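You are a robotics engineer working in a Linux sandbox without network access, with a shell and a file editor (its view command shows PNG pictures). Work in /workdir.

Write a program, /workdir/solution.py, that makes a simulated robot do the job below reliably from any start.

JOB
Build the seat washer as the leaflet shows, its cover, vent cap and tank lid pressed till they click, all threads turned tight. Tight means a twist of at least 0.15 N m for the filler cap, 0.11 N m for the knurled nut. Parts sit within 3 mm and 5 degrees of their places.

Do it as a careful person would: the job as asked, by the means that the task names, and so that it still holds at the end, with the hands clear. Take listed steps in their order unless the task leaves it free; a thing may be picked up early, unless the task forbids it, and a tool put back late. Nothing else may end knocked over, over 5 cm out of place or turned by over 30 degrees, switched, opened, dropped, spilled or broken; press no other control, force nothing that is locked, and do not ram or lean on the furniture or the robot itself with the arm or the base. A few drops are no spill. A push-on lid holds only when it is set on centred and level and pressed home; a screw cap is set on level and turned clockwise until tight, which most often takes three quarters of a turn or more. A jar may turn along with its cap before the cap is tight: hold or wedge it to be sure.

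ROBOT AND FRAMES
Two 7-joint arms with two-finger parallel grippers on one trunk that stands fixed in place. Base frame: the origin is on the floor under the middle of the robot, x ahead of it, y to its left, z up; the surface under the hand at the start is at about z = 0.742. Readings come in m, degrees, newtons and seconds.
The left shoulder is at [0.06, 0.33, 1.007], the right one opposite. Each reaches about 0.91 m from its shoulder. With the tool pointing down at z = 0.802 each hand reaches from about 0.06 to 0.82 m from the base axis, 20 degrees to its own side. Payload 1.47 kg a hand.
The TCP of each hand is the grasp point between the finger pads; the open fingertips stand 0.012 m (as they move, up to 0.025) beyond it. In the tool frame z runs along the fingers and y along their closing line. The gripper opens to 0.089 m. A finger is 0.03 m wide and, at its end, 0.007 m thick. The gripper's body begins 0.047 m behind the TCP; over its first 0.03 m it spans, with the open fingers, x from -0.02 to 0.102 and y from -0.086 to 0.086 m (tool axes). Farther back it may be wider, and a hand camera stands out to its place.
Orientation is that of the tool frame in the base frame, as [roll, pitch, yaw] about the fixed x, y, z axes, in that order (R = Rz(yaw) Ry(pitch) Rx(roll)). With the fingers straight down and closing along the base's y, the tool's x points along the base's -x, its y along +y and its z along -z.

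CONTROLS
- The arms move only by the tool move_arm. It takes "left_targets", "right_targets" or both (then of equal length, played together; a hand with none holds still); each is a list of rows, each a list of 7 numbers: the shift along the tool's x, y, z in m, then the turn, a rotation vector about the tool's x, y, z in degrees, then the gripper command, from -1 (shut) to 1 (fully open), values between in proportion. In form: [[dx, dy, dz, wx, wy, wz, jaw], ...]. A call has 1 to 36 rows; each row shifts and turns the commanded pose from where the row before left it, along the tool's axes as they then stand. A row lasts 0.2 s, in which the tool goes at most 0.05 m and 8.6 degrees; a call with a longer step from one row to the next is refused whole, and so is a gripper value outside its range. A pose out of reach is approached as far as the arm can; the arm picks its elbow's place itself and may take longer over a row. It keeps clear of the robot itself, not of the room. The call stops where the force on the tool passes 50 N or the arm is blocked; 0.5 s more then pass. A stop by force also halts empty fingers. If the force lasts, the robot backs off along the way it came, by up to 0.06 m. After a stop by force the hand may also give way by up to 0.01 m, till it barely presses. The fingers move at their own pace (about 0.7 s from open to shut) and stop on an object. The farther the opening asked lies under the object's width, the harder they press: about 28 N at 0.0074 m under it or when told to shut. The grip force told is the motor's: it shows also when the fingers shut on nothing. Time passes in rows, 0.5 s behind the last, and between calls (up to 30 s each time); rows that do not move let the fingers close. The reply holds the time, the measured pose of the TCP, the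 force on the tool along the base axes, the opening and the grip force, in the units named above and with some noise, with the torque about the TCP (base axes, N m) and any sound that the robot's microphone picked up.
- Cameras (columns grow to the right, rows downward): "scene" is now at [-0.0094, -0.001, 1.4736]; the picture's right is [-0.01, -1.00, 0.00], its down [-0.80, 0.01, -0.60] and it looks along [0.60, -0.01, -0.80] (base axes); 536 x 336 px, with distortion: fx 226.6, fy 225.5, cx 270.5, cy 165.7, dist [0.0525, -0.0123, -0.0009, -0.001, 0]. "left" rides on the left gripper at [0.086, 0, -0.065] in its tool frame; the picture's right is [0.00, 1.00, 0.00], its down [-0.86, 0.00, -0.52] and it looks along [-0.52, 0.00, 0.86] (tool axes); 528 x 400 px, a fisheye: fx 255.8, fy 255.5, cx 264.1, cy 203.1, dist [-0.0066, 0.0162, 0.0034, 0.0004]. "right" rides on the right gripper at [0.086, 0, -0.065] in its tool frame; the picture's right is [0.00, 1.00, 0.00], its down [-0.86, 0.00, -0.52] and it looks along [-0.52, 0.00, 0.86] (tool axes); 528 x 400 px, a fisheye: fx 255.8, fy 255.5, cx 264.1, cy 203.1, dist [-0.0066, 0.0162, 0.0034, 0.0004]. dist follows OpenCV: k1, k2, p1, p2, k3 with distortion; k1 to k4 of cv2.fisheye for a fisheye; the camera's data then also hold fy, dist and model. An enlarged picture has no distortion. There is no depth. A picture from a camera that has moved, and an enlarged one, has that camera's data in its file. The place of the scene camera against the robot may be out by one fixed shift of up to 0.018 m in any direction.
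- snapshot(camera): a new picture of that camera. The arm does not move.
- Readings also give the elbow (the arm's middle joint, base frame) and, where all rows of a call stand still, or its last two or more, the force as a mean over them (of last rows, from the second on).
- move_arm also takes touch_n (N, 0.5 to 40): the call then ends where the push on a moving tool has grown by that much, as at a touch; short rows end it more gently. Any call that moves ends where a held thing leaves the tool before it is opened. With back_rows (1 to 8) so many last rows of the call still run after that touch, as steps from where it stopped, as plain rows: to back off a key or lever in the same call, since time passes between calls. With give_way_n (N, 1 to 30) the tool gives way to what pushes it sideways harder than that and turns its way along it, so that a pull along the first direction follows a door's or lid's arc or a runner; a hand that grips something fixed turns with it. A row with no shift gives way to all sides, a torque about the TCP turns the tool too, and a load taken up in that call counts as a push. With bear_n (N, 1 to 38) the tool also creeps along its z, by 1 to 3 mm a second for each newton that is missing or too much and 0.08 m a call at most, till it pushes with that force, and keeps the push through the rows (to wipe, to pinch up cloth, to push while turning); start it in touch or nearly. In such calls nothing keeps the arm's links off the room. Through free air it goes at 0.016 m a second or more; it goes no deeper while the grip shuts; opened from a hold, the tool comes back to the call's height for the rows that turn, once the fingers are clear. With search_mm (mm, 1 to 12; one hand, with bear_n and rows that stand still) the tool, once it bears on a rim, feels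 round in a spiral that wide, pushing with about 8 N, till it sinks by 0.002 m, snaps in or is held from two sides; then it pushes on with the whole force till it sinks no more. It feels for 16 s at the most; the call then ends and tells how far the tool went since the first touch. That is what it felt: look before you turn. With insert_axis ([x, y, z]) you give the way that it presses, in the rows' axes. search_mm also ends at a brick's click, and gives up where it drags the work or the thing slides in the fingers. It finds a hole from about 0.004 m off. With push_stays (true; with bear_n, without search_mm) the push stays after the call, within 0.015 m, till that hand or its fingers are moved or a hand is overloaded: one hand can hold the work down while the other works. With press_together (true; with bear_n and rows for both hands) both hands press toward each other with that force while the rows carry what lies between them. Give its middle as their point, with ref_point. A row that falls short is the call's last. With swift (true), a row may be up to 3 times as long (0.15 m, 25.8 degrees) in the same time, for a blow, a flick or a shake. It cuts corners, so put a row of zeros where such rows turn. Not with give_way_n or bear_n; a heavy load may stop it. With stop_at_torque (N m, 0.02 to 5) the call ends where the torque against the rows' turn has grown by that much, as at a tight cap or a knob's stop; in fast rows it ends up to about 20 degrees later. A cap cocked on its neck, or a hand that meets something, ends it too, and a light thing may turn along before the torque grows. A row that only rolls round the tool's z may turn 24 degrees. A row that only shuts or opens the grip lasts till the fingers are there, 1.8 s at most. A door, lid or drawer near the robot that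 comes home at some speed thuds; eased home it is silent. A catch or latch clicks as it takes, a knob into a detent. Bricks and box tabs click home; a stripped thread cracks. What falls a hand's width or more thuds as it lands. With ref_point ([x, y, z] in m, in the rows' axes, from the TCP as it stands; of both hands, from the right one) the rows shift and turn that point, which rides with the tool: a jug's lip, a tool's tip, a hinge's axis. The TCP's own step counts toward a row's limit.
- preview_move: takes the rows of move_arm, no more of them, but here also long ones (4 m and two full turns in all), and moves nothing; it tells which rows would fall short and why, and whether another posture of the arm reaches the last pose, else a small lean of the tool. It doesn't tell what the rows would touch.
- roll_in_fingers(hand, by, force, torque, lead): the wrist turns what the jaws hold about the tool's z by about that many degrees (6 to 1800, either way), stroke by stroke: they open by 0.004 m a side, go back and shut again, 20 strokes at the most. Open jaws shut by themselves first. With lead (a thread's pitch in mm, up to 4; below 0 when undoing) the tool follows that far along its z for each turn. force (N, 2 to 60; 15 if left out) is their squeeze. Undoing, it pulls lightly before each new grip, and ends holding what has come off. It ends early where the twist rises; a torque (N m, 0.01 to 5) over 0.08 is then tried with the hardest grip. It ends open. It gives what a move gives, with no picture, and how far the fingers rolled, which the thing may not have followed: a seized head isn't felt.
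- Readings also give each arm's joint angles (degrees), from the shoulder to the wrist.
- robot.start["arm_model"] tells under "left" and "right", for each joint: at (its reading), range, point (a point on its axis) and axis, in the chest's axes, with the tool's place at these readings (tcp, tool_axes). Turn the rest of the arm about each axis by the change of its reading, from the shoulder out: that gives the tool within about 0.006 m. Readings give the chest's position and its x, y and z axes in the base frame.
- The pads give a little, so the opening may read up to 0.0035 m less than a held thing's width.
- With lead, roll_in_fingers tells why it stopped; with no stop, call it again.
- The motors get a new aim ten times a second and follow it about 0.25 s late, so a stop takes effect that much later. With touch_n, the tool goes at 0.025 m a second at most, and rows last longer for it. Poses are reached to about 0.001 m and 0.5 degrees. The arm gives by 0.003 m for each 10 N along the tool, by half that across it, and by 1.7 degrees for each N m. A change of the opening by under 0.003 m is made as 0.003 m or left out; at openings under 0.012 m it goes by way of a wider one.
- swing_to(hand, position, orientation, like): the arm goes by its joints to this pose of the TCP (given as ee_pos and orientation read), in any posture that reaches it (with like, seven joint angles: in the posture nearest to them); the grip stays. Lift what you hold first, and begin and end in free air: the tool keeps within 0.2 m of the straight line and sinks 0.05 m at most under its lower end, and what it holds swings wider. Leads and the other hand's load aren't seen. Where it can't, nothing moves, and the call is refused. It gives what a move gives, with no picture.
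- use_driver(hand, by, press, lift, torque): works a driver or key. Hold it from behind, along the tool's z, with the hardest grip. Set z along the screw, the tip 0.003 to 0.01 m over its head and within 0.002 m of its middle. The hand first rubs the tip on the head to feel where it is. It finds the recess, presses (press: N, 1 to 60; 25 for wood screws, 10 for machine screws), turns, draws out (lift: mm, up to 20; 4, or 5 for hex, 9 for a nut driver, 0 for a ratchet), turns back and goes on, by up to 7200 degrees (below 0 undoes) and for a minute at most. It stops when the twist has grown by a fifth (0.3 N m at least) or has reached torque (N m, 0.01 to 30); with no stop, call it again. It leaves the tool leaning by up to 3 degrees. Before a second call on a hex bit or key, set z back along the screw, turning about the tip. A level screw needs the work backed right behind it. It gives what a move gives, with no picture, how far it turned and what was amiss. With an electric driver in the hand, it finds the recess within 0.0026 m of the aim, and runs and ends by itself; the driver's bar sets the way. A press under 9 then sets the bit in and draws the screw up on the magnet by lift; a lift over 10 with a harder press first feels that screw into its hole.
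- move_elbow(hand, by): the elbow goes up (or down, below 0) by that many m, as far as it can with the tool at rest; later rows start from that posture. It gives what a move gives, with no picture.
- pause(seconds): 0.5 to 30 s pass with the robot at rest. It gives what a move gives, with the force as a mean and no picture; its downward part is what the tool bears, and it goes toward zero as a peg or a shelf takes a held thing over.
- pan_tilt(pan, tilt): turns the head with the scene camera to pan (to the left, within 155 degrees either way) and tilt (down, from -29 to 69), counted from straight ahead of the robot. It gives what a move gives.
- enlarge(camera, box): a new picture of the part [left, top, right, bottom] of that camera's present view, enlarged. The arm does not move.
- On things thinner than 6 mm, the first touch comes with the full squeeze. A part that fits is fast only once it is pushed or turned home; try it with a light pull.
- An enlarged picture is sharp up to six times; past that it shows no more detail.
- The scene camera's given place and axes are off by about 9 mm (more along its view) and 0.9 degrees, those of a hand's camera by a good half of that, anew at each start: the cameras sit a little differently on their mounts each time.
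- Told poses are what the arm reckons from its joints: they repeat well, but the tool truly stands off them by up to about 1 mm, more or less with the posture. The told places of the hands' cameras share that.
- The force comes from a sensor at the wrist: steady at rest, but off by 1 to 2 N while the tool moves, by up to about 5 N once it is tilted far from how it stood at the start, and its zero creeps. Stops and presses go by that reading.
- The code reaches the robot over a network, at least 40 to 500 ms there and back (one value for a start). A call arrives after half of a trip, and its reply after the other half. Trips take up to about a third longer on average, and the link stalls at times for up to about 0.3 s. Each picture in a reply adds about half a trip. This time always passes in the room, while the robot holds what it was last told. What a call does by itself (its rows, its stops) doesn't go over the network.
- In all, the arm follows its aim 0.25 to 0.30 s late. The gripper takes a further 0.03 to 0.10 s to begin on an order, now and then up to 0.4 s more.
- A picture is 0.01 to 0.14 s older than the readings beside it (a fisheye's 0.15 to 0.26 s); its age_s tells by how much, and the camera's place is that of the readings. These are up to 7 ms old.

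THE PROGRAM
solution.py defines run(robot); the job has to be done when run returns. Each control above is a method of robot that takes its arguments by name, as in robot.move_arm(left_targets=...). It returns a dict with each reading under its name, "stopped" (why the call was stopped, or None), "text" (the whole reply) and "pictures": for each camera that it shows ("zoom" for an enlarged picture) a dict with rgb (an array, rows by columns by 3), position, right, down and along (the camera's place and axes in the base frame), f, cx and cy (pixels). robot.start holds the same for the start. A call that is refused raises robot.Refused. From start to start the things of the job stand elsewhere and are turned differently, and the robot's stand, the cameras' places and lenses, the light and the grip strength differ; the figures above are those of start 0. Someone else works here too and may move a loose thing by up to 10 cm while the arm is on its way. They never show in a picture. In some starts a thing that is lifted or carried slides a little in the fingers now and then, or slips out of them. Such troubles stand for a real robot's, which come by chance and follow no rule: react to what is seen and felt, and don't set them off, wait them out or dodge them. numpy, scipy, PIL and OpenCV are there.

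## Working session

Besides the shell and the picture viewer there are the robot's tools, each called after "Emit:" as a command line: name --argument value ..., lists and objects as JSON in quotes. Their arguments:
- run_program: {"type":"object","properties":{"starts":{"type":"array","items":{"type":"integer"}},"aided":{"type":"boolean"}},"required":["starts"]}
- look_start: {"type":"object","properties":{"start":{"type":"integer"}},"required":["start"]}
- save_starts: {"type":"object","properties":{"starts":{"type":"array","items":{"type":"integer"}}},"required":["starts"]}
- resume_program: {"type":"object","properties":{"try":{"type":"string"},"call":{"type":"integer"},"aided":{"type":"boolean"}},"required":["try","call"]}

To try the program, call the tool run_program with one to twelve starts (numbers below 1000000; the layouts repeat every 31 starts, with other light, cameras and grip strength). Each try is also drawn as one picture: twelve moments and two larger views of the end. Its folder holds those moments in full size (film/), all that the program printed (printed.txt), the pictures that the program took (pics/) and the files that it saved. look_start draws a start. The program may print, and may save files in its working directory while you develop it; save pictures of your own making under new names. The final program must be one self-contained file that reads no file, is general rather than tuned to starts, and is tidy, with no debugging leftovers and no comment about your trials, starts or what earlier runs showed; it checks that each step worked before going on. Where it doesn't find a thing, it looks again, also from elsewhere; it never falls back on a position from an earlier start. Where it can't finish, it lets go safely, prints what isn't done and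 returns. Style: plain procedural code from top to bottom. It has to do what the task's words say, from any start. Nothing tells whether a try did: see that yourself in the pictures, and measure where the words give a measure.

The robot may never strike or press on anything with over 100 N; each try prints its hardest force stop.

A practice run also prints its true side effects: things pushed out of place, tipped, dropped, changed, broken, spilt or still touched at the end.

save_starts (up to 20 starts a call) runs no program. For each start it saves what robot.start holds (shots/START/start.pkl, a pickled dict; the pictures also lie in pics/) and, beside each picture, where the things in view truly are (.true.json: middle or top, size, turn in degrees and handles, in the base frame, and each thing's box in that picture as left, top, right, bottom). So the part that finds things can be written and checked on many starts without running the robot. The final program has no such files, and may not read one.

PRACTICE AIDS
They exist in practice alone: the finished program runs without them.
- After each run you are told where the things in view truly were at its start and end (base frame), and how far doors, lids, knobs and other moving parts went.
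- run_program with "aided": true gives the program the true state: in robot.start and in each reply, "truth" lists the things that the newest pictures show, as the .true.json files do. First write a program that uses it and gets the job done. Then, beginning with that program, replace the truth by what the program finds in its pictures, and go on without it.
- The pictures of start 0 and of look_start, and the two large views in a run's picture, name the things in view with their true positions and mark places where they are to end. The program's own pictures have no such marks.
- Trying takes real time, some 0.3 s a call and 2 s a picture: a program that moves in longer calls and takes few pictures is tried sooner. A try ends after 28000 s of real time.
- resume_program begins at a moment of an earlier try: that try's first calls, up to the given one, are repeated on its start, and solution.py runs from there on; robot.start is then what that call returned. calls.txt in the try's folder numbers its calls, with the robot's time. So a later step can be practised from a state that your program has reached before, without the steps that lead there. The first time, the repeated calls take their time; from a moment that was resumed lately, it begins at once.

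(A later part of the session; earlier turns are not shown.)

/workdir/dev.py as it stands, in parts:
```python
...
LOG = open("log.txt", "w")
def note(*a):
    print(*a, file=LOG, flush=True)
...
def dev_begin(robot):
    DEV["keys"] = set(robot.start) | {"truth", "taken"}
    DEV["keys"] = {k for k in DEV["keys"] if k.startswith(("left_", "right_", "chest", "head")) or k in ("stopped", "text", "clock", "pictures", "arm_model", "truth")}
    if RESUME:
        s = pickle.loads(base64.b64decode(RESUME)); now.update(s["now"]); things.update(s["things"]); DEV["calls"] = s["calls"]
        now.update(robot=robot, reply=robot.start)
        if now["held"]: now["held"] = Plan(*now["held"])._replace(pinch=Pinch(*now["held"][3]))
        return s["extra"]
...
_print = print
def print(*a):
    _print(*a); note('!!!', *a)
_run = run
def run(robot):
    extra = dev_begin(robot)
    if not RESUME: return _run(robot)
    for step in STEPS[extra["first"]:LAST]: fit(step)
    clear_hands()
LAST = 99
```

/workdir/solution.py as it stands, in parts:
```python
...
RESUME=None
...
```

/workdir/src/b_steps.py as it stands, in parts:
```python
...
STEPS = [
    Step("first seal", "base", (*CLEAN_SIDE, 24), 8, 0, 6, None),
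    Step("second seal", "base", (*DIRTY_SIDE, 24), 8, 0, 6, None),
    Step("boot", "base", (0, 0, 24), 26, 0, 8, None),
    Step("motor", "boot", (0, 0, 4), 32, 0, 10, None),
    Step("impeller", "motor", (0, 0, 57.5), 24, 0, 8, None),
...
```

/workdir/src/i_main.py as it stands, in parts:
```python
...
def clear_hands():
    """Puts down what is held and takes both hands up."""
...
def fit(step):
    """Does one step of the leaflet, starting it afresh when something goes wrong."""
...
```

```bash
cd /workdir; cat dev.py; cat build.py; wc -l src/*
```

```text
# ================================================================ development hooks
import pickle, time, base64, traceback, os
np.set_printoptions(precision=2, suppress=True, linewidth=170)
DEV = {"calls": 0, "pics": 0, "truth": {}, "items": {}}
LOG = open("log.txt", "w")
def note(*a):
    print(*a, file=LOG, flush=True)
def pstr(T): return '%s tilt %.1f yaw %.1f' % (T[:3, 3].round(2), angle_between(T[:3, 2], Z), bearing(T[:3, 0]))
def dstr(a, b):
    d = inverse(a) @ b
    return 'd%s r%s' % ((b - a)[:3, 3].round(2), turn_of(b @ inverse(a)).round(2))
_call = call
def call(control, **k):
    DEV["calls"] += 1
    try:
        r = _call(control, **k)
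    except Exception as e:
        note('#%d' % DEV["calls"], control, 'REFUSED', e); raise
    if r.get("truth"): DEV["truth"] = r["truth"]
    if "clock" in r:
        h = k.get("hand") or ("left" if "left_targets" in k else "right" if "right_targets" in k else DEV.get("hand", "left"))
        DEV["hand"] = h
        opts = {a: (np.round(b, 2).tolist() if isinstance(b, list) else b) for a, b in k.items() if a not in ("hand", "position", "orientation", "like") and not a.endswith("_targets")}
        extra = {a: b for a, b in r.items() if a not in DEV["keys"] and "joints allow" not in a and not a.startswith("stopped") and "mean force" not in a}
        note('#%d' % DEV["calls"], '%.0fs' % r["clock"], control[:5], h[0].upper(), len(k.get(h + "_targets", "")), opts or '', (np.array(r[h + "_ee_pos"]) * 1000).round(1).tolist(),
             'F', r[h + "_contact_force"], 'Tz', r[h + "_wrist_torque"][2], 'g %.1f' % (r[h + "_finger_gap"] * 1000), r[h + "_grasp_force"],
             ('J%s' % np.round(r[h + "_joint angles"]).astype(int).tolist()) if len(k.get(h + "_targets", "123456789")) > 8 and control != "pause" else '', (r["stopped"] or '').replace("the force on the tool changed by as much as was asked","TOUCH").split("; the commanded")[0], extra or '')
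    return r
_enlarged = enlarged
def enlarged(hand, box, rows=None):
    p = _enlarged(hand, box, rows); DEV["pics"] += 1; p["id"] = DEV["calls"]; p["hand"] = hand
    ok, png = cv2.imencode('.png', p["rgb"])
    pickle.dump(dict({k: v for k, v in p.items() if k not in ("tone", "fields", "noise", "rgb")}, png=png, things=pickle.loads(pickle.dumps(things)), truth=DEV["truth"],
                     now=plain_now()), open("p%04d.pkl" % p["id"], "wb"))
    note('#%d' % DEV["calls"], 'picture', hand)
    return p
def plain_now():
    d = {k: v for k, v in now.items() if k not in ("robot", "reply")}
    if d.get("held"): d["held"] = tuple(tuple(x) if isinstance(x, tuple) else x for x in d["held"])
    return d
def _mark(picture, name):
    if "id" in picture:
        with open("p%04d.pkl" % picture["id"], "ab") as f: pickle.dump((name, things[name]["pose"]), f)
_sight = sight
def sight(picture, name, *a, **k):
    before = things[name]["pose"]; s = _sight(picture, name, *a, **k)
    note('   sight', name, s if not isinstance(s, float) else round(s, 2), dstr(before, things[name]["pose"]), pstr(things[name]["pose"])); _mark(picture, name)
    return s
_sight_held = sight_held
def sight_held(picture, name, in_hand, *a, **k):
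    s = _sight_held(picture, name, in_hand, *a, **k); d = inverse(picture["tool"]) @ things[name]["pose"]
    note('   held', name, s if not isinstance(s, float) else round(s, 2), dstr(in_hand, d)); _mark(picture, name)
    return s
def checkpoint(tag, **extra):
    note('=== checkpoint', tag, 'call', DEV["calls"])
    pickle.dump(dict(now=plain_now(), things=things, calls=DEV["calls"], extra=extra), open("state_%s.pkl" % tag.replace(' ', '_'), "wb"))
def dev_begin(robot):
    DEV["keys"] = set(robot.start) | {"truth", "taken"}
    DEV["keys"] = {k for k in DEV["keys"] if k.startswith(("left_", "right_", "chest", "head")) or k in ("stopped", "text", "clock", "pictures", "arm_model", "truth")}
    if RESUME:
        s = pickle.loads(base64.b64decode(RESUME)); now.update(s["now"]); things.update(s["things"]); DEV["calls"] = s["calls"]
        now.update(robot=robot, reply=robot.start)
        if now["held"]: now["held"] = Plan(*now["held"])._replace(pinch=Pinch(*now["held"][3]))
        return s["extra"]
TRUE = {"washer base": "base", "clean tank": "clean", "strainer": "strainer", "waste tank": "waste", "float": "float", "motor boot": "boot", "motor": "motor", "impeller": "impeller",
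        "foam filter": "foam", "brush nozzle": "nozzle", "filler cap": "cap", "tank lid": "lid", "knurled nut": "nut", "motor cover": "cover", "tank seal": "seal", "vent cap": "vent"}

DEBUG = True
def true_of(kind, near):
    c = [t for t in DEV["truth"] if TRUE.get(t["name"]) == kind]
    return min(c, key=lambda t: np.linalg.norm(np.array(t["centre"]) * 1000 - near)) if c else None
def true_note(name):
    t = true_of(things[name]["kind"], middle_of(name))
    if t: note('      true-minus-mine', name, (np.array(t["centre"]) * 1000 - middle_of(name)).round(1), 'true', t["centre"], 'tilt', t["tilt"], 'yaw', t["yaw"])
def _wrap(fname, before=None, after=None):
    f = globals()[fname]
    def g(*a, **k):
        if before: before(*a, **k)
        r = f(*a, **k)
        if after: after(r, *a, **k)
        return r
    globals()[fname] = g
def _plan_note(r, step):
    p, final = r
    note('PLAN', p.name, 'final' if final else 'RELAY', '%.0f' % p.cost, p.hand, 'pinch', p.pinch.width, 'tilt %.0f' % angle_between(p.hold[:3, 2], -Z), 'from', p.start[:3, 3].round(), 'roll %.0f' % wrist_roll(p.hand, p.start @ p.hold), 'to', p.goal[:3, 3].round(), 'roll %.0f' % wrist_roll(p.hand, p.goal @ p.hold))
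_wrap('plan_step', after=_plan_note)
_wrap('fit', before=lambda step: checkpoint(step.name, first=STEPS.index(step)))
_wrap('search', after=lambda r, P, kind, *a: note('   search', kind, len(P), '%.2f' % r[0], '' if r[1] is None else pstr(r[1])))
_wrap('see_held', after=lambda r, p: true_note(now["held"].name))
_wrap('sight_loose', after=lambda r, p, name: true_note(name))
_wrap('check_seated', after=lambda r, step, *a: true_note(step.name))
_wrap('press', after=lambda r, *a, **k: now["held"] and note('   pressed', now["held"].name, [dstr(place_of(s, held_pose()), held_pose()) for s in STEPS if s.name == now["held"].name]))
_wrap('stroke', after=lambda r, *a, **k: note('   stroke', r))
_wrap('calibrate', after=lambda r, h: note('mount', h, dstr(CAMERA_MOUNT, now["mount"][h])))
_print = print
def print(*a):
    _print(*a); note('!!!', *a)
_run = run
def run(robot):
    extra = dev_begin(robot)
    if not RESUME: return _run(robot)
    for step in STEPS[extra["first"]:LAST]: fit(step)
    clear_hands()
LAST = 99
"""build.py [exp.py|-] [run_dir tag]   (no arguments: the final program)"""
import glob,sys,base64,pickle
src='\n\n'.join(open(f).read().rstrip('\n')+'\n' for f in sorted(glob.glob('/workdir/src/[a-z]_*.py')))
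if len(sys.argv)>1:
    st=None
    if len(sys.argv)>3:
        raw=open(f'/workdir/runs/{sys.argv[2]}/state_{sys.argv[3]}.pkl','rb').read();d=pickle.loads(raw);d['calls']=int(sys.argv[4]) if len(sys.argv)>4 else d['calls'];raw=pickle.dumps(d);st=base64.b64encode(raw).decode();print('resume at call',pickle.loads(raw)['calls'])
    src+='\nRESUME=%r\n'%st+open('/workdir/dev.py').read()
    if sys.argv[1]!='-': src+=open(sys.argv[1]).read()
else:
    src=''.join(l for l in src.splitlines(True) if 'if DEBUG:' not in l)
compile(src,'solution.py','exec');open('/workdir/solution.py','w').write(src);print(src.count('\n'),'lines')
  117 src/a_geometry.py
  107 src/b_models.py
   23 src/b_steps.py
  175 src/c_vision.py
  194 src/d_motion.py
   98 src/e_looking.py
  193 src/e_survey.py
  183 src/f_planning.py
  186 src/g_handling.py
  156 src/h_threads.py
   59 src/i_main.py
 1491 total
```

```bash
cd /workdir; python3 - <<'E'
s=open('dev.py').read()
s=s.replace('''    print(*a, file=LOG, flush=True)''','''    LOG.write(' '.join(map(str, a)) + '\\n'); LOG.flush()''')
s=s.replace('''def run(robot):
    extra = dev_begin(robot)
    if not RESUME: return _run(robot)
    for step in STEPS[extra["first"]:LAST]: fit(step)
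    clear_hands()
''','''def run(robot):
    try:
        extra = dev_begin(robot)
        if not RESUME: return _run(robot)
        for step in STEPS[extra["first"]:LAST]: fit(step)
        clear_hands()
    except Exception as e:
        note(traceback.format_exc()); _print('CRASH', repr(e)[:200])
''')
open('dev.py','w').write(s)
E
python3 build.py -; cat src/a_geometry.py src/b_models.py src/b_steps.py src/c_vision.py
```

```text
1615 lines
"""Builds the seat washer in the order of its leaflet.

Every part has a small model of solids, edges and colours. The hand cameras are
first calibrated on their own fingers, then the models are matched to pictures
to find the parts, to see how a part sits in the fingers and where it must go.
Lengths are in mm and angles in degrees; a pose is a 4 x 4 matrix.
"""
from collections import namedtuple

import cv2
import numpy as np
from scipy.spatial.transform import Rotation

X, Y, Z = np.eye(3)
FLOOR = 742   # the height of the table


# ---------------------------------------------------------------- poses

def shift(x=0.0, y=0.0, z=0.0):
    pose = np.eye(4)
    pose[:3, 3] = x, y, z
    return pose


def turn(vector, about=(0, 0, 0)):
    """A turn by a rotation vector about a point."""
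    pose = np.eye(4)
    pose[:3, :3] = Rotation.from_rotvec(vector, degrees=True).as_matrix()
    pose[:3, 3] = about - pose[:3, :3] @ about
    return pose


def inverse(pose):
    return np.linalg.inv(pose)


def carry(pose, points):
    return np.asarray(points, float) @ pose[:3, :3].T + pose[:3, 3]


def turn_of(pose):
    return Rotation.from_matrix(pose[:3, :3]).as_rotvec(degrees=True)


def unit(vector):
    return vector / (np.linalg.norm(vector, axis=-1, keepdims=True) + 1e-12)


def wrap(angle):
    return (angle + 180) % 360 - 180


def bearing(vector):
    return np.degrees(np.arctan2(vector[1], vector[0]))


def angle_between(a, b):
    return np.degrees(np.arccos(np.clip(unit(a) @ unit(b), -1, 1)))


def levelled(pose):
    """The pose with its z axis set upright."""
    return shift(*pose[:3, 3]) @ turn(Z * bearing(pose[:3, 0]))


# ---------------------------------------------------------------- shapes

def tube(radius, low, high, wall=999, at=(0, 0)):
    return [1, *at, radius, radius, low, high, wall]


def block(half_x, half_y, low, high, wall=999, at=(0, 0)):
    return [0, *at, half_x, half_y, low, high, wall]


def distance(solids, points):
    """Signed distance of points from a union of tubes and blocks."""
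    is_round, x, y, half_x, half_y, low, high, wall = np.asarray(solids, float).T
    dx = np.abs(points[..., :1] - x)
    dy = np.abs(points[..., 1:2] - y)
    side = np.where(is_round > 0, np.hypot(dx, dy) - half_x, corner(dx - half_x, dy - half_y))
    side = np.maximum(side, -side - wall)
    return corner(side, np.maximum(low - points[..., 2:], points[..., 2:] - high)).min(-1)


def corner(a, b):
    return np.hypot(np.maximum(a, 0), np.maximum(b, 0)) + np.minimum(np.maximum(a, b), 0)


def ring(radius, z, count=36, at=(0, 0)):
    """Edge samples, each a point and the edge's direction there."""
    a = (np.arange(count) + 0.5) * 2 * np.pi / count
    return np.c_[at[0] + radius * np.cos(a), at[1] + radius * np.sin(a), np.full(count, z),
                 -np.sin(a), np.cos(a), np.zeros(count)]


def line(a, b, count):
    a, b = np.array(a, float), np.array(b, float)
    share = np.linspace(0, 1, count + 2)[1:-1, None]
    return np.c_[a + share * (b - a), np.tile(unit(b - a), (count, 1))]


def oblong(half_x, half_y, z, count=10, at=(0, 0), cut=0):
    x, y = at
    sides = []
    for s in (-1, 1):
        sides.append(line((x - half_x + cut, y + s * half_y, z), (x + half_x - cut, y + s * half_y, z), count))
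        sides.append(line((x + s * half_x, y - half_y + cut, z), (x + s * half_x, y + half_y - cut, z), count))
    return np.vstack(sides)


def posts(half_x, half_y, low, high, count=6):
    return np.vstack([line((s * half_x, t * half_y, low), (s * half_x, t * half_y, high), count)
                      for s in (-1, 1) for t in (-1, 1)])


# ---------------------------------------------------------------- the parts
# A part's frame has its origin in the middle of its foot and z up. "walls" are
# round walls (radius, low, high), whose outline depends on the point of view.

def shape(solids, edges, walls=()):
    solids = np.array(solids, float)
    return {"solids": solids, "edges": np.vstack(edges), "walls": walls, "height": solids[:, 6].max(),
            "radius": np.where(solids[:, 0] > 0, solids[:, 3] + np.hypot(solids[:, 1], solids[:, 2]),
                               np.hypot(*(np.abs(solids[:, 1:3]) + solids[:, 3:5]).T)).max()}


CLEAN_SIDE, DIRTY_SIDE, HOLDER, SWITCH = (-94.3, 0), (94.3, 0), (0, -52.1), (0, 50)
POCKETS = (CLEAN_SIDE, DIRTY_SIDE)
OBLONG = ("clean", "waste", "lid", "nozzle")   # the other parts are round

SHAPES = {
    "base": shape(
        [block(135, 70, 0, 24), tube(25.1, 22, 48, 3), tube(14.1, 22, 45, 3.6, HOLDER), block(14, 9, 22, 30, at=SWITCH)]
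        + [block(34, 51, 22, 48, 3.8, at) for at in POCKETS] + [tube(5.3, 22, 30, at=at) for at in POCKETS]
        + [block(30, 5, 22, 32, at=(at[0], y)) for at in POCKETS for y in (-42.4, 42.4)],
        [oblong(135, 70, 22.4, 12, cut=12), ring(22.1, 47.9), ring(25.15, 47.9),
         ring(10.5, 45, 20, HOLDER), ring(14.1, 45, 20, HOLDER)]
        + [oblong(30.15, 47.1, 48, 8, at) for at in POCKETS] + [oblong(34, 50.95, 48, 8, at) for at in POCKETS]
        + [ring(5.3, 30, 12, at) for at in POCKETS]),
    "seal": shape([tube(12.9, 0, 8.5, 7)], [ring(12.9, 8.5, 48), ring(5.9, 7.7), ring(12.9, 0.3)], [(12.9, 0, 8.5)]),
    "boot": shape([tube(21.3, 0, 36, 2.9), tube(21, 0, 4)],
                  [ring(21.2, 36, 60), ring(19, 36, 48), ring(20.8, 0)], [(21.3, 2, 35)]),
    "motor": shape([tube(17.8, 0, 54), tube(6, 54, 56.5), tube(2.9, 56, 81)],
                   [ring(17.8, 53.3, 48), ring(6, 55.5, 20), ring(2.6, 80.8, 12), ring(17.8, 4), ring(17.5, 0.3)],
                   [(17.8, 4, 53), (2.9, 58, 80)]),
    "impeller": shape([tube(23.4, 0, 12, 20)],
                      [ring(23.4, 12, 60), ring(11.9, 12), ring(8, 12, 24), ring(3.4, 11.8, 16), ring(23.4, 0)]),
    "nut": shape([tube(10.8, 0, 13, 7.4)], [ring(10.8, 13, 48), ring(3.4, 12.8, 24), ring(10.8, 0)], [(10.8, 0, 13)]),
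    "cover": shape([tube(29, 0, 97, 3), tube(25.8, 96, 104, 3.5), tube(26, 92, 95)],
                   [ring(25.8, 104, 48), ring(22.5, 103.5, 48), ring(28.8, 96.7, 48), ring(28.8, 0.5, 48)],
                   [(29, 1, 88), (29, 88, 96), (25.8, 98, 103.5)]),
    "foam": shape([tube(21.8, 0, 16.6), tube(20.6, 16, 18)], [ring(20.6, 18, 48), ring(21.8, 16.6, 48), ring(21.6, 0)],
                  [(21.8, 1, 16)]),
    "vent": shape([tube(29.2, 0, 21), tube(28.2, 20, 22)],
                  [ring(28.2, 22, 48), ring(29.3, 0)] + [ring(r, 22, 24) for r in (21, 18.8, 15.8, 13.6, 10.5, 8.3)],
                  [(29.2, 1, 21)]),
    "clean": shape([block(29.3, 46.5, 0, 95), tube(16, 95, 114, 4.1)],
                   [oblong(29.3, 46.5, 94.8, 12, cut=3), oblong(29.3, 46.5, 0.5, 6, cut=3), posts(29, 46.2, 2, 93),
                    ring(16, 114), ring(11.9, 113.3), ring(16, 96)], [(16, 97, 114)]),
    "strainer": shape([tube(10.6, 0, 15), tube(15.4, 15, 22.4), tube(14.8, 22, 23)],
                      [ring(14.8, 23), ring(15.4, 15), ring(10.6, 0, 20)] + [ring(r, 23, 20) for r in (10.9, 9.7, 8.1, 7)],
                      [(15.4, 15, 22)]),
    "cap": shape([tube(20.8, 0, 23), tube(20, 22, 24)], [ring(20, 24, 48), ring(20.8, 23, 48), ring(20.8, 0)],
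                 [(20.8, 1, 23)]),
    "waste": shape([block(29.5, 46.5, 0, 96, 2.7), tube(6.7, 0, 69), tube(4.5, 69, 87)],
                   [oblong(29.5, 46.5, 96, 12), oblong(26.8, 43.8, 96, 8), oblong(29.5, 46.5, 0, 6),
                    posts(29.5, 46.5, 2, 95), ring(4.5, 87, 16)], [(4.5, 70, 86)]),
    "float": shape([tube(14.9, 0, 18, 9.7)], [ring(14.9, 18, 48), ring(5.2, 17.1), ring(14.6, 0)], [(14.9, 0, 18)]),
    "lid": shape([block(26, 43, 0, 6), block(29.5, 46.5, 6, 12), block(8, 24, 12, 27.6)],
                 [oblong(29.5, 46.5, 11.8, 14, cut=2), oblong(7.8, 24, 27.4, 8, cut=1)]),
    "nozzle": shape([tube(9.8, 0, 45), block(18, 6.3, 45, 62), block(27, 6.3, 62, 80), block(25.2, 4.1, 80, 87.4)],
                    [oblong(25.2, 4.1, 87.4, 8), oblong(25.2, 4.1, 80, 8), oblong(27.1, 6.3, 79.5, 6, cut=2), ring(9.8, 0, 20)]
                    + [line((s * 9.8, t * 6.3, 45), (s * 27, t * 6.3, 72.4), 6) for s in (-1, 1) for t in (-1, 1)],
                    [(9.8, 1, 40)]),
    "stand": shape([tube(22.2, 0, 5), tube(15, 5, 26.5, 4.5)], [ring(22.2, 4.7), ring(15, 26.4), ring(10.5, 26.4)],
                   [(15, 6, 26)]),
}


# ---------------------------------------------------------------- the hand

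FULLY_OPEN = 88.8
CAMERA_MOUNT = np.array([[0, -0.8558, -0.5173, 86.3], [1, 0, 0, 0], [0, -0.5173, 0.8558, -64.4], [0, 0, 0, 1]])


def fingertip(gap):
    """How far the fingertips stand beyond the TCP; the linkage swings them out as they close."""
    return np.sqrt(55 ** 2 - (gap / 2 - 9) ** 2) - 29.9


def hand_shape(gap):
    """The fingers and the body as the hand's own camera sees them."""
    tip, edges = fingertip(gap), []
    solids = [block(20, 50, -120, -47), block(37, 50, -300, -77), block(13, 18, -110, -73, at=(-41, 0))]
    for s in (-1, 1):
        pad = s * gap / 2
        solids += [block(15.5, 3.5, tip - 38, tip, at=(0, pad + s * 3.5)),
                   block(7, 4, tip - 38, tip - 8, at=(0, pad + s * 10.5)),
                   block(15, 18, tip - 70, tip - 35, at=(0, pad + s * 18))]
        edges += [line((14.32, pad + s * 3, tip), (14.32, pad + s * 6.5, tip), 8),
                  line((15.65, pad + s * 7.03, tip - 2), (15.65, pad + s * 7.03, tip - 13), 10),
                  line((12, pad, tip - 1), (-12, pad, tip - 1), 12),
                  line((-14.38, pad, tip - 3.5), (-14.38, pad, tip - 31.5), 12)]
        if gap < 30:
            edges += [line((6.73, pad + s * 14.29, tip - 10.5), (6.73, pad + s * 14.29, tip - 23.5), 8),
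                      line((13.37, pad + s * 0.2, tip - 1), (13.37, pad + s * 1.6, tip - 1), 3)]
    return shape(solids, edges)


def hand_balls(gap):
    """Balls (x, y, z, radius) that fill the hand: fingers, linkage, body, wrist and camera."""
    tip, balls = fingertip(gap), []
    for s in (-1, 1):
        pad = s * gap / 2
        balls += [(x, pad + s * 3.5, tip - z, 3.5) for x in (-12.5, -4, 4, 12.5) for z in (3.5, 14, 26)]
        balls += [(x, pad + s * 10, tip - z, 4.5) for x in (-3, 3) for z in (13, 25)]
        balls += [(x, pad + s * y, tip - z, r) for x in (-7, 7) for y, z, r in ((9, 41, 9), (19, 52, 10), (30, 62, 12))]
        balls += [(x, s * y, -62, 15) for x in (-6, 6) for y in (12, 36)] + [(0, s * 13, -110, 38)]
    balls += [(0, 0, -150, 42), (0, 0, -195, 44), (0, 0, -247, 62), (88, 0, -68, 19), (60, 0, -90, 10), (-41, 0, -88, 19)]
    return np.array(balls)


# ---------------------------------------------------------------- the leaflet
# Each step: the part, what it sits on, its place there, how far above that place it first meets
# anything and how far above it comes to rest, the push that gets it there, and how it is made fast.

Step = namedtuple("Step", "name parent place entry rest push fastening")
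STEPS = [
    Step("first seal", "base", (*CLEAN_SIDE, 24), 8, 0, 6, None),
    Step("second seal", "base", (*DIRTY_SIDE, 24), 8, 0, 6, None),
    Step("boot", "base", (0, 0, 24), 26, 0, 8, None),
    Step("motor", "boot", (0, 0, 4), 32, 0, 10, None),
    Step("impeller", "motor", (0, 0, 57.5), 24, 0, 8, None),
    Step("nut", "motor", (0, 0, 69.5), 12, 5.7, 4, "thread"),
    Step("cover", "base", (0, 0, 24), 86, 1.5, 10, "click"),
    Step("foam", "cover", (0, 0, 96), 8, 0, 4, None),
    Step("vent", "cover", (0, 0, 97), 18, 1.5, 10, "click"),
    Step("clean", "base", (*CLEAN_SIDE, 32.7), 16, 0, 10, None),
    Step("strainer", "clean", (0, 0, 99), 15, 0, 5, None),
    Step("cap", "clean", (0, 0, 102), 21, 9, 5, "thread"),
    Step("waste", "base", (*DIRTY_SIDE, 32.7), 16, 0, 10, None),
    Step("float", "waste", (0, 0, 66), 31, 0, 4, None),
    Step("lid", "waste", (0, 0, 90), 7, 1, 10, "click"),
    Step("nozzle", "base", (*HOLDER, 24), 23, 0, 8, None),
]
# ---------------------------------------------------------------- matching models to pictures
# A picture is an enlarged (pinhole) view with the camera's pose and the hand it rides on.

def pixels(picture, points):
    local = carry(inverse(picture["camera"]), points)
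    return local[..., :2] / np.maximum(local[..., 2:], 1.0) * picture["f"] + picture["centre"]


def sample(image, at):
    at = np.asarray(at, np.float32)
    flat = at.reshape(-1, at.shape[-2], 2)
    found = [cv2.remap(image, flat[k:k + 30000], None, cv2.INTER_LINEAR, borderMode=cv2.BORDER_REPLICATE)
             for k in range(0, len(flat), 30000)]
    return np.concatenate(found).reshape(at.shape[:-1] + image.shape[2:])


def in_frame(picture, at):
    return ((at > 3) & (at < np.array(picture["rgb"].shape[1::-1]) - 4)).all(-1)


def pixels_per_mm(picture, point):
    return picture["f"] / max(carry(inverse(picture["camera"]), point)[2], 30)


def develop(picture):
    """Adds a smoothed copy with the shadows lifted, and its level of noise."""
    tone = cv2.GaussianBlur(16 * np.sqrt(picture["rgb"].astype(np.float32) + 8), (0, 0), 0.8)
    noise = np.median(np.linalg.norm(np.diff(tone, axis=1), axis=2))
    return dict(picture, tone=tone, noise=max(noise, 0.6), fields={})


def unhidden(points, eye, model, pose, margin):
    """Which points are seen from the eye past a body, found by marching along the lines of sight."""
    points, eye = carry(inverse(pose), points), carry(inverse(pose), eye)
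    ray, length = unit(eye - points), np.linalg.norm(eye - points, axis=1)
    to_middle = Z * model["height"] / 2 - points
    nearest = np.clip((to_middle * ray).sum(1), 0, length)
    size = np.hypot(model["radius"], np.abs(model["solids"][:, 5:7] - model["height"] / 2).max())
    live = np.flatnonzero(np.linalg.norm(to_middle - nearest[:, None] * ray, axis=1) < size)
    seen, gone = np.ones(len(points), bool), np.full(len(points), 0.8)
    for _ in range(45):
        if not len(live):
            break
        gap = distance(model["solids"], points[live] + ray[live] * gone[live, None])
        seen[live[gap < margin]] = False
        gone[live] += np.maximum(gap, 0.7)
        live = live[(gap >= margin) & (gone[live] < np.minimum(length[live] - 20, nearest[live] + size))]
    return seen


def outline(picture, model, pose, others):
    """The model's edge samples that the picture should show."""
    eye = picture["camera"][:3, 3]
    local = carry(inverse(pose), eye)
    edges = [model["edges"]]
    for radius, low, high in model["walls"]:
        if np.hypot(*local[:2]) > 1.5 * radius:
            for s in (-1, 1):
                a = np.arctan2(local[1], local[0]) + s * np.arccos(radius / np.hypot(*local[:2]))
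                foot = radius * np.array([np.cos(a), np.sin(a), 0])
                edges.append(line(foot + Z * low, foot + Z * high, int(np.clip((high - low) / 3, 3, 20))))
    edges = np.vstack(edges)
    edges = edges[in_frame(picture, pixels(picture, carry(pose, edges[:, :3])))]
    if others is None:
        return edges
    edges = edges[unhidden(carry(pose, edges[:, :3]), eye, model, pose, -0.35)]
    for body, place in [(hand_shape(picture["gap"]), picture["tool"]), *others]:
        edges = edges[unhidden(carry(pose, edges[:, :3]), eye, body, place, -0.1)]
    return edges


def edge_normals(picture, pose, edges):
    at = pixels(picture, carry(pose, edges[:, :3]))
    along = unit(pixels(picture, carry(pose, edges[:, :3] + 0.1 * edges[:, 3:])) - at)
    return at, along[:, ::-1] * (1, -1)


def edge_field(picture, level):
    """The direction of edges (as a doubled angle) in the picture made smaller by 2 ** (level / 2)."""
    if level not in picture["fields"]:
        factor = 2 ** (-level / 2)
        small = cv2.resize(picture["tone"], None, fx=factor, fy=factor, interpolation=cv2.INTER_AREA)
        dx, dy = cv2.Sobel(small, -1, 1, 0) / 8, cv2.Sobel(small, -1, 0, 1) / 8
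        xx, yy, xy = (dx * dx).sum(2), (dy * dy).sum(2), (dx * dy).sum(2)
        field = np.dstack([xx - yy, 2 * xy]) / (xx + yy + 25 + 4 * np.median(xx + yy))[..., None]
        field[[0, -1]], field[:, [0, -1]] = 0, 0
        picture["fields"][level] = cv2.GaussianBlur(field, (0, 0), 0.7), factor
    return picture["fields"][level]


def sweep(pictures, model, poses, shifts, step, others=()):
    """Tries each pose with each shift and returns the one whose edges run most like the pictures', with its score."""
    best = (0, poses[0])
    for pose in poses:
        total, count = np.zeros(len(shifts)), 0
        for picture in pictures:
            edges = outline(picture, model, pose, others)
            if len(edges) < 8:
                continue
            scale = pixels_per_mm(picture, carry(pose, Z * model["height"]))
            field, factor = edge_field(picture, max(0, int(round(2 * np.log2(scale * step / 1.3)))))
            normal = edge_normals(picture, pose, edges)[1]
            wanted = np.c_[normal[:, 0] ** 2 - normal[:, 1] ** 2, 2 * normal[:, 0] * normal[:, 1]]
            at = pixels(picture, carry(pose, edges[:, :3]) + shifts[:, None])
            total += (sample(field, (at + 0.5) * factor - 0.5) * wanted).sum((1, 2))
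            count += len(edges)
        if count and total.max() / count > best[0]:
            best = (total.max() / count, shift(*shifts[total.argmax()]) @ pose)
    return best


def grid(step, *spans):
    """Shifts on a grid; each span is a direction and how far to go along it either way."""
    shifts = np.zeros((1, 3))
    for direction, reach in spans:
        count = int(np.ceil(reach / step))
        shifts = (shifts[:, None] + np.arange(-count, count + 1)[:, None] * step * direction).reshape(-1, 3)
    return shifts


def nearest_edges(picture, at, normal, window):
    """For each sample: how far along its normal the likeliest edge lies, in pixels, and its strength."""
    steps = np.arange(-np.ceil(window) - 1, np.ceil(window) + 1.1, 0.5)
    spots = at[:, None] + normal[:, None] * steps[:, None]
    along = normal[:, None, ::-1] * (1, -1)
    profile = sum(sample(picture["tone"], spots + k * along) for k in (-1.2, 0, 1.2)) / 3
    slope, steps = np.linalg.norm(profile[:, 2:] - profile[:, :-2], axis=2), steps[1:-1]
    peaks = (slope[:, 1:-1] > slope[:, :-2]) & (slope[:, 1:-1] >= slope[:, 2:])
    merit = peaks * np.minimum(slope[:, 1:-1], 25) ** 0.7 * np.exp(-1.5 * (steps[1:-1] / window) ** 2)
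    rows, k = np.arange(len(at)), merit.argmax(1) + 1
    before, top, after = slope[rows, k - 1], slope[rows, k], slope[rows, k + 1]
    between = 0.25 * (before - after) / np.minimum(before - 2 * top + after, -1e-6)
    return steps[k] + np.clip(between, -0.25, 0.25), top * (merit.max(1) > 0) / picture["noise"]


def refine(views, pose, slack, others=(), axes=np.eye(3), expected=None, windows=(1.5, 1.0, 0.6, 0.4, 0.4)):
    """Fits a pose to the edges in views, which are pairs of a picture and a model.

    slack tells how far the pose may stray from the expected one: three shifts along
    the axes and three turns about them. Returns the pose, the share of the model's
    edges that were found, and how many were in view.
    """
    expected = pose if expected is None else expected
    middle = Z * views[0][1]["height"] * 0.7
    share, count = 0.0, 0
    for window in windows:
        pivot, rows, found = carry(pose, middle), [], []
        for picture, model in views:
            edges = outline(picture, model, pose, others)
            if not len(edges):
                continue
            scale = pixels_per_mm(picture, pivot)
            at, normal = edge_normals(picture, pose, edges)
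            miss, strength = nearest_edges(picture, at, normal, max(window * scale, 1.5))
            points = carry(pose, edges[:, :3])
            moves = [np.broadcast_to(a, points.shape) for a in axes.T] + [np.cross(np.radians(a), points - pivot) for a in axes.T]
            slopes = np.array([((pixels(picture, points + 0.01 * m) - at) * normal).sum(1) * 100 for m in moves]).T
            scatter = np.hypot(0.3, 0.1 * scale)
            rows.append(np.c_[slopes / scatter, miss / scatter, np.clip((strength - 1.5) / 3, 0, 1)])
            found.append((strength > 2.2) & (np.abs(miss) < 2.5 * scatter))
        if not rows:
            return pose, 0.0, 0
        rows, found = np.vstack(rows), np.concatenate(found)
        share, count = found.mean(), len(found)
        slopes, miss, trust = rows[:, :6], rows[:, 6], rows[:, 7] * min(1, 60 / count)
        strayed = np.r_[(pivot - carry(expected, middle)) @ axes, turn_of(pose @ inverse(expected)) @ axes]
        stiffness, change = 1 / np.square(slack), np.zeros(6)
        for _ in range(6):
            weight = trust / (1 + ((miss - slopes @ change) / (1 + 2 * window)) ** 2) ** 2
            change = np.linalg.solve(slopes.T * weight @ slopes + np.diag(stiffness),
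                                     slopes.T * weight @ miss - stiffness * strayed)
        pose = shift(*axes @ change[:3]) @ turn(axes @ change[3:], pivot) @ pose
    return pose, share, count
```

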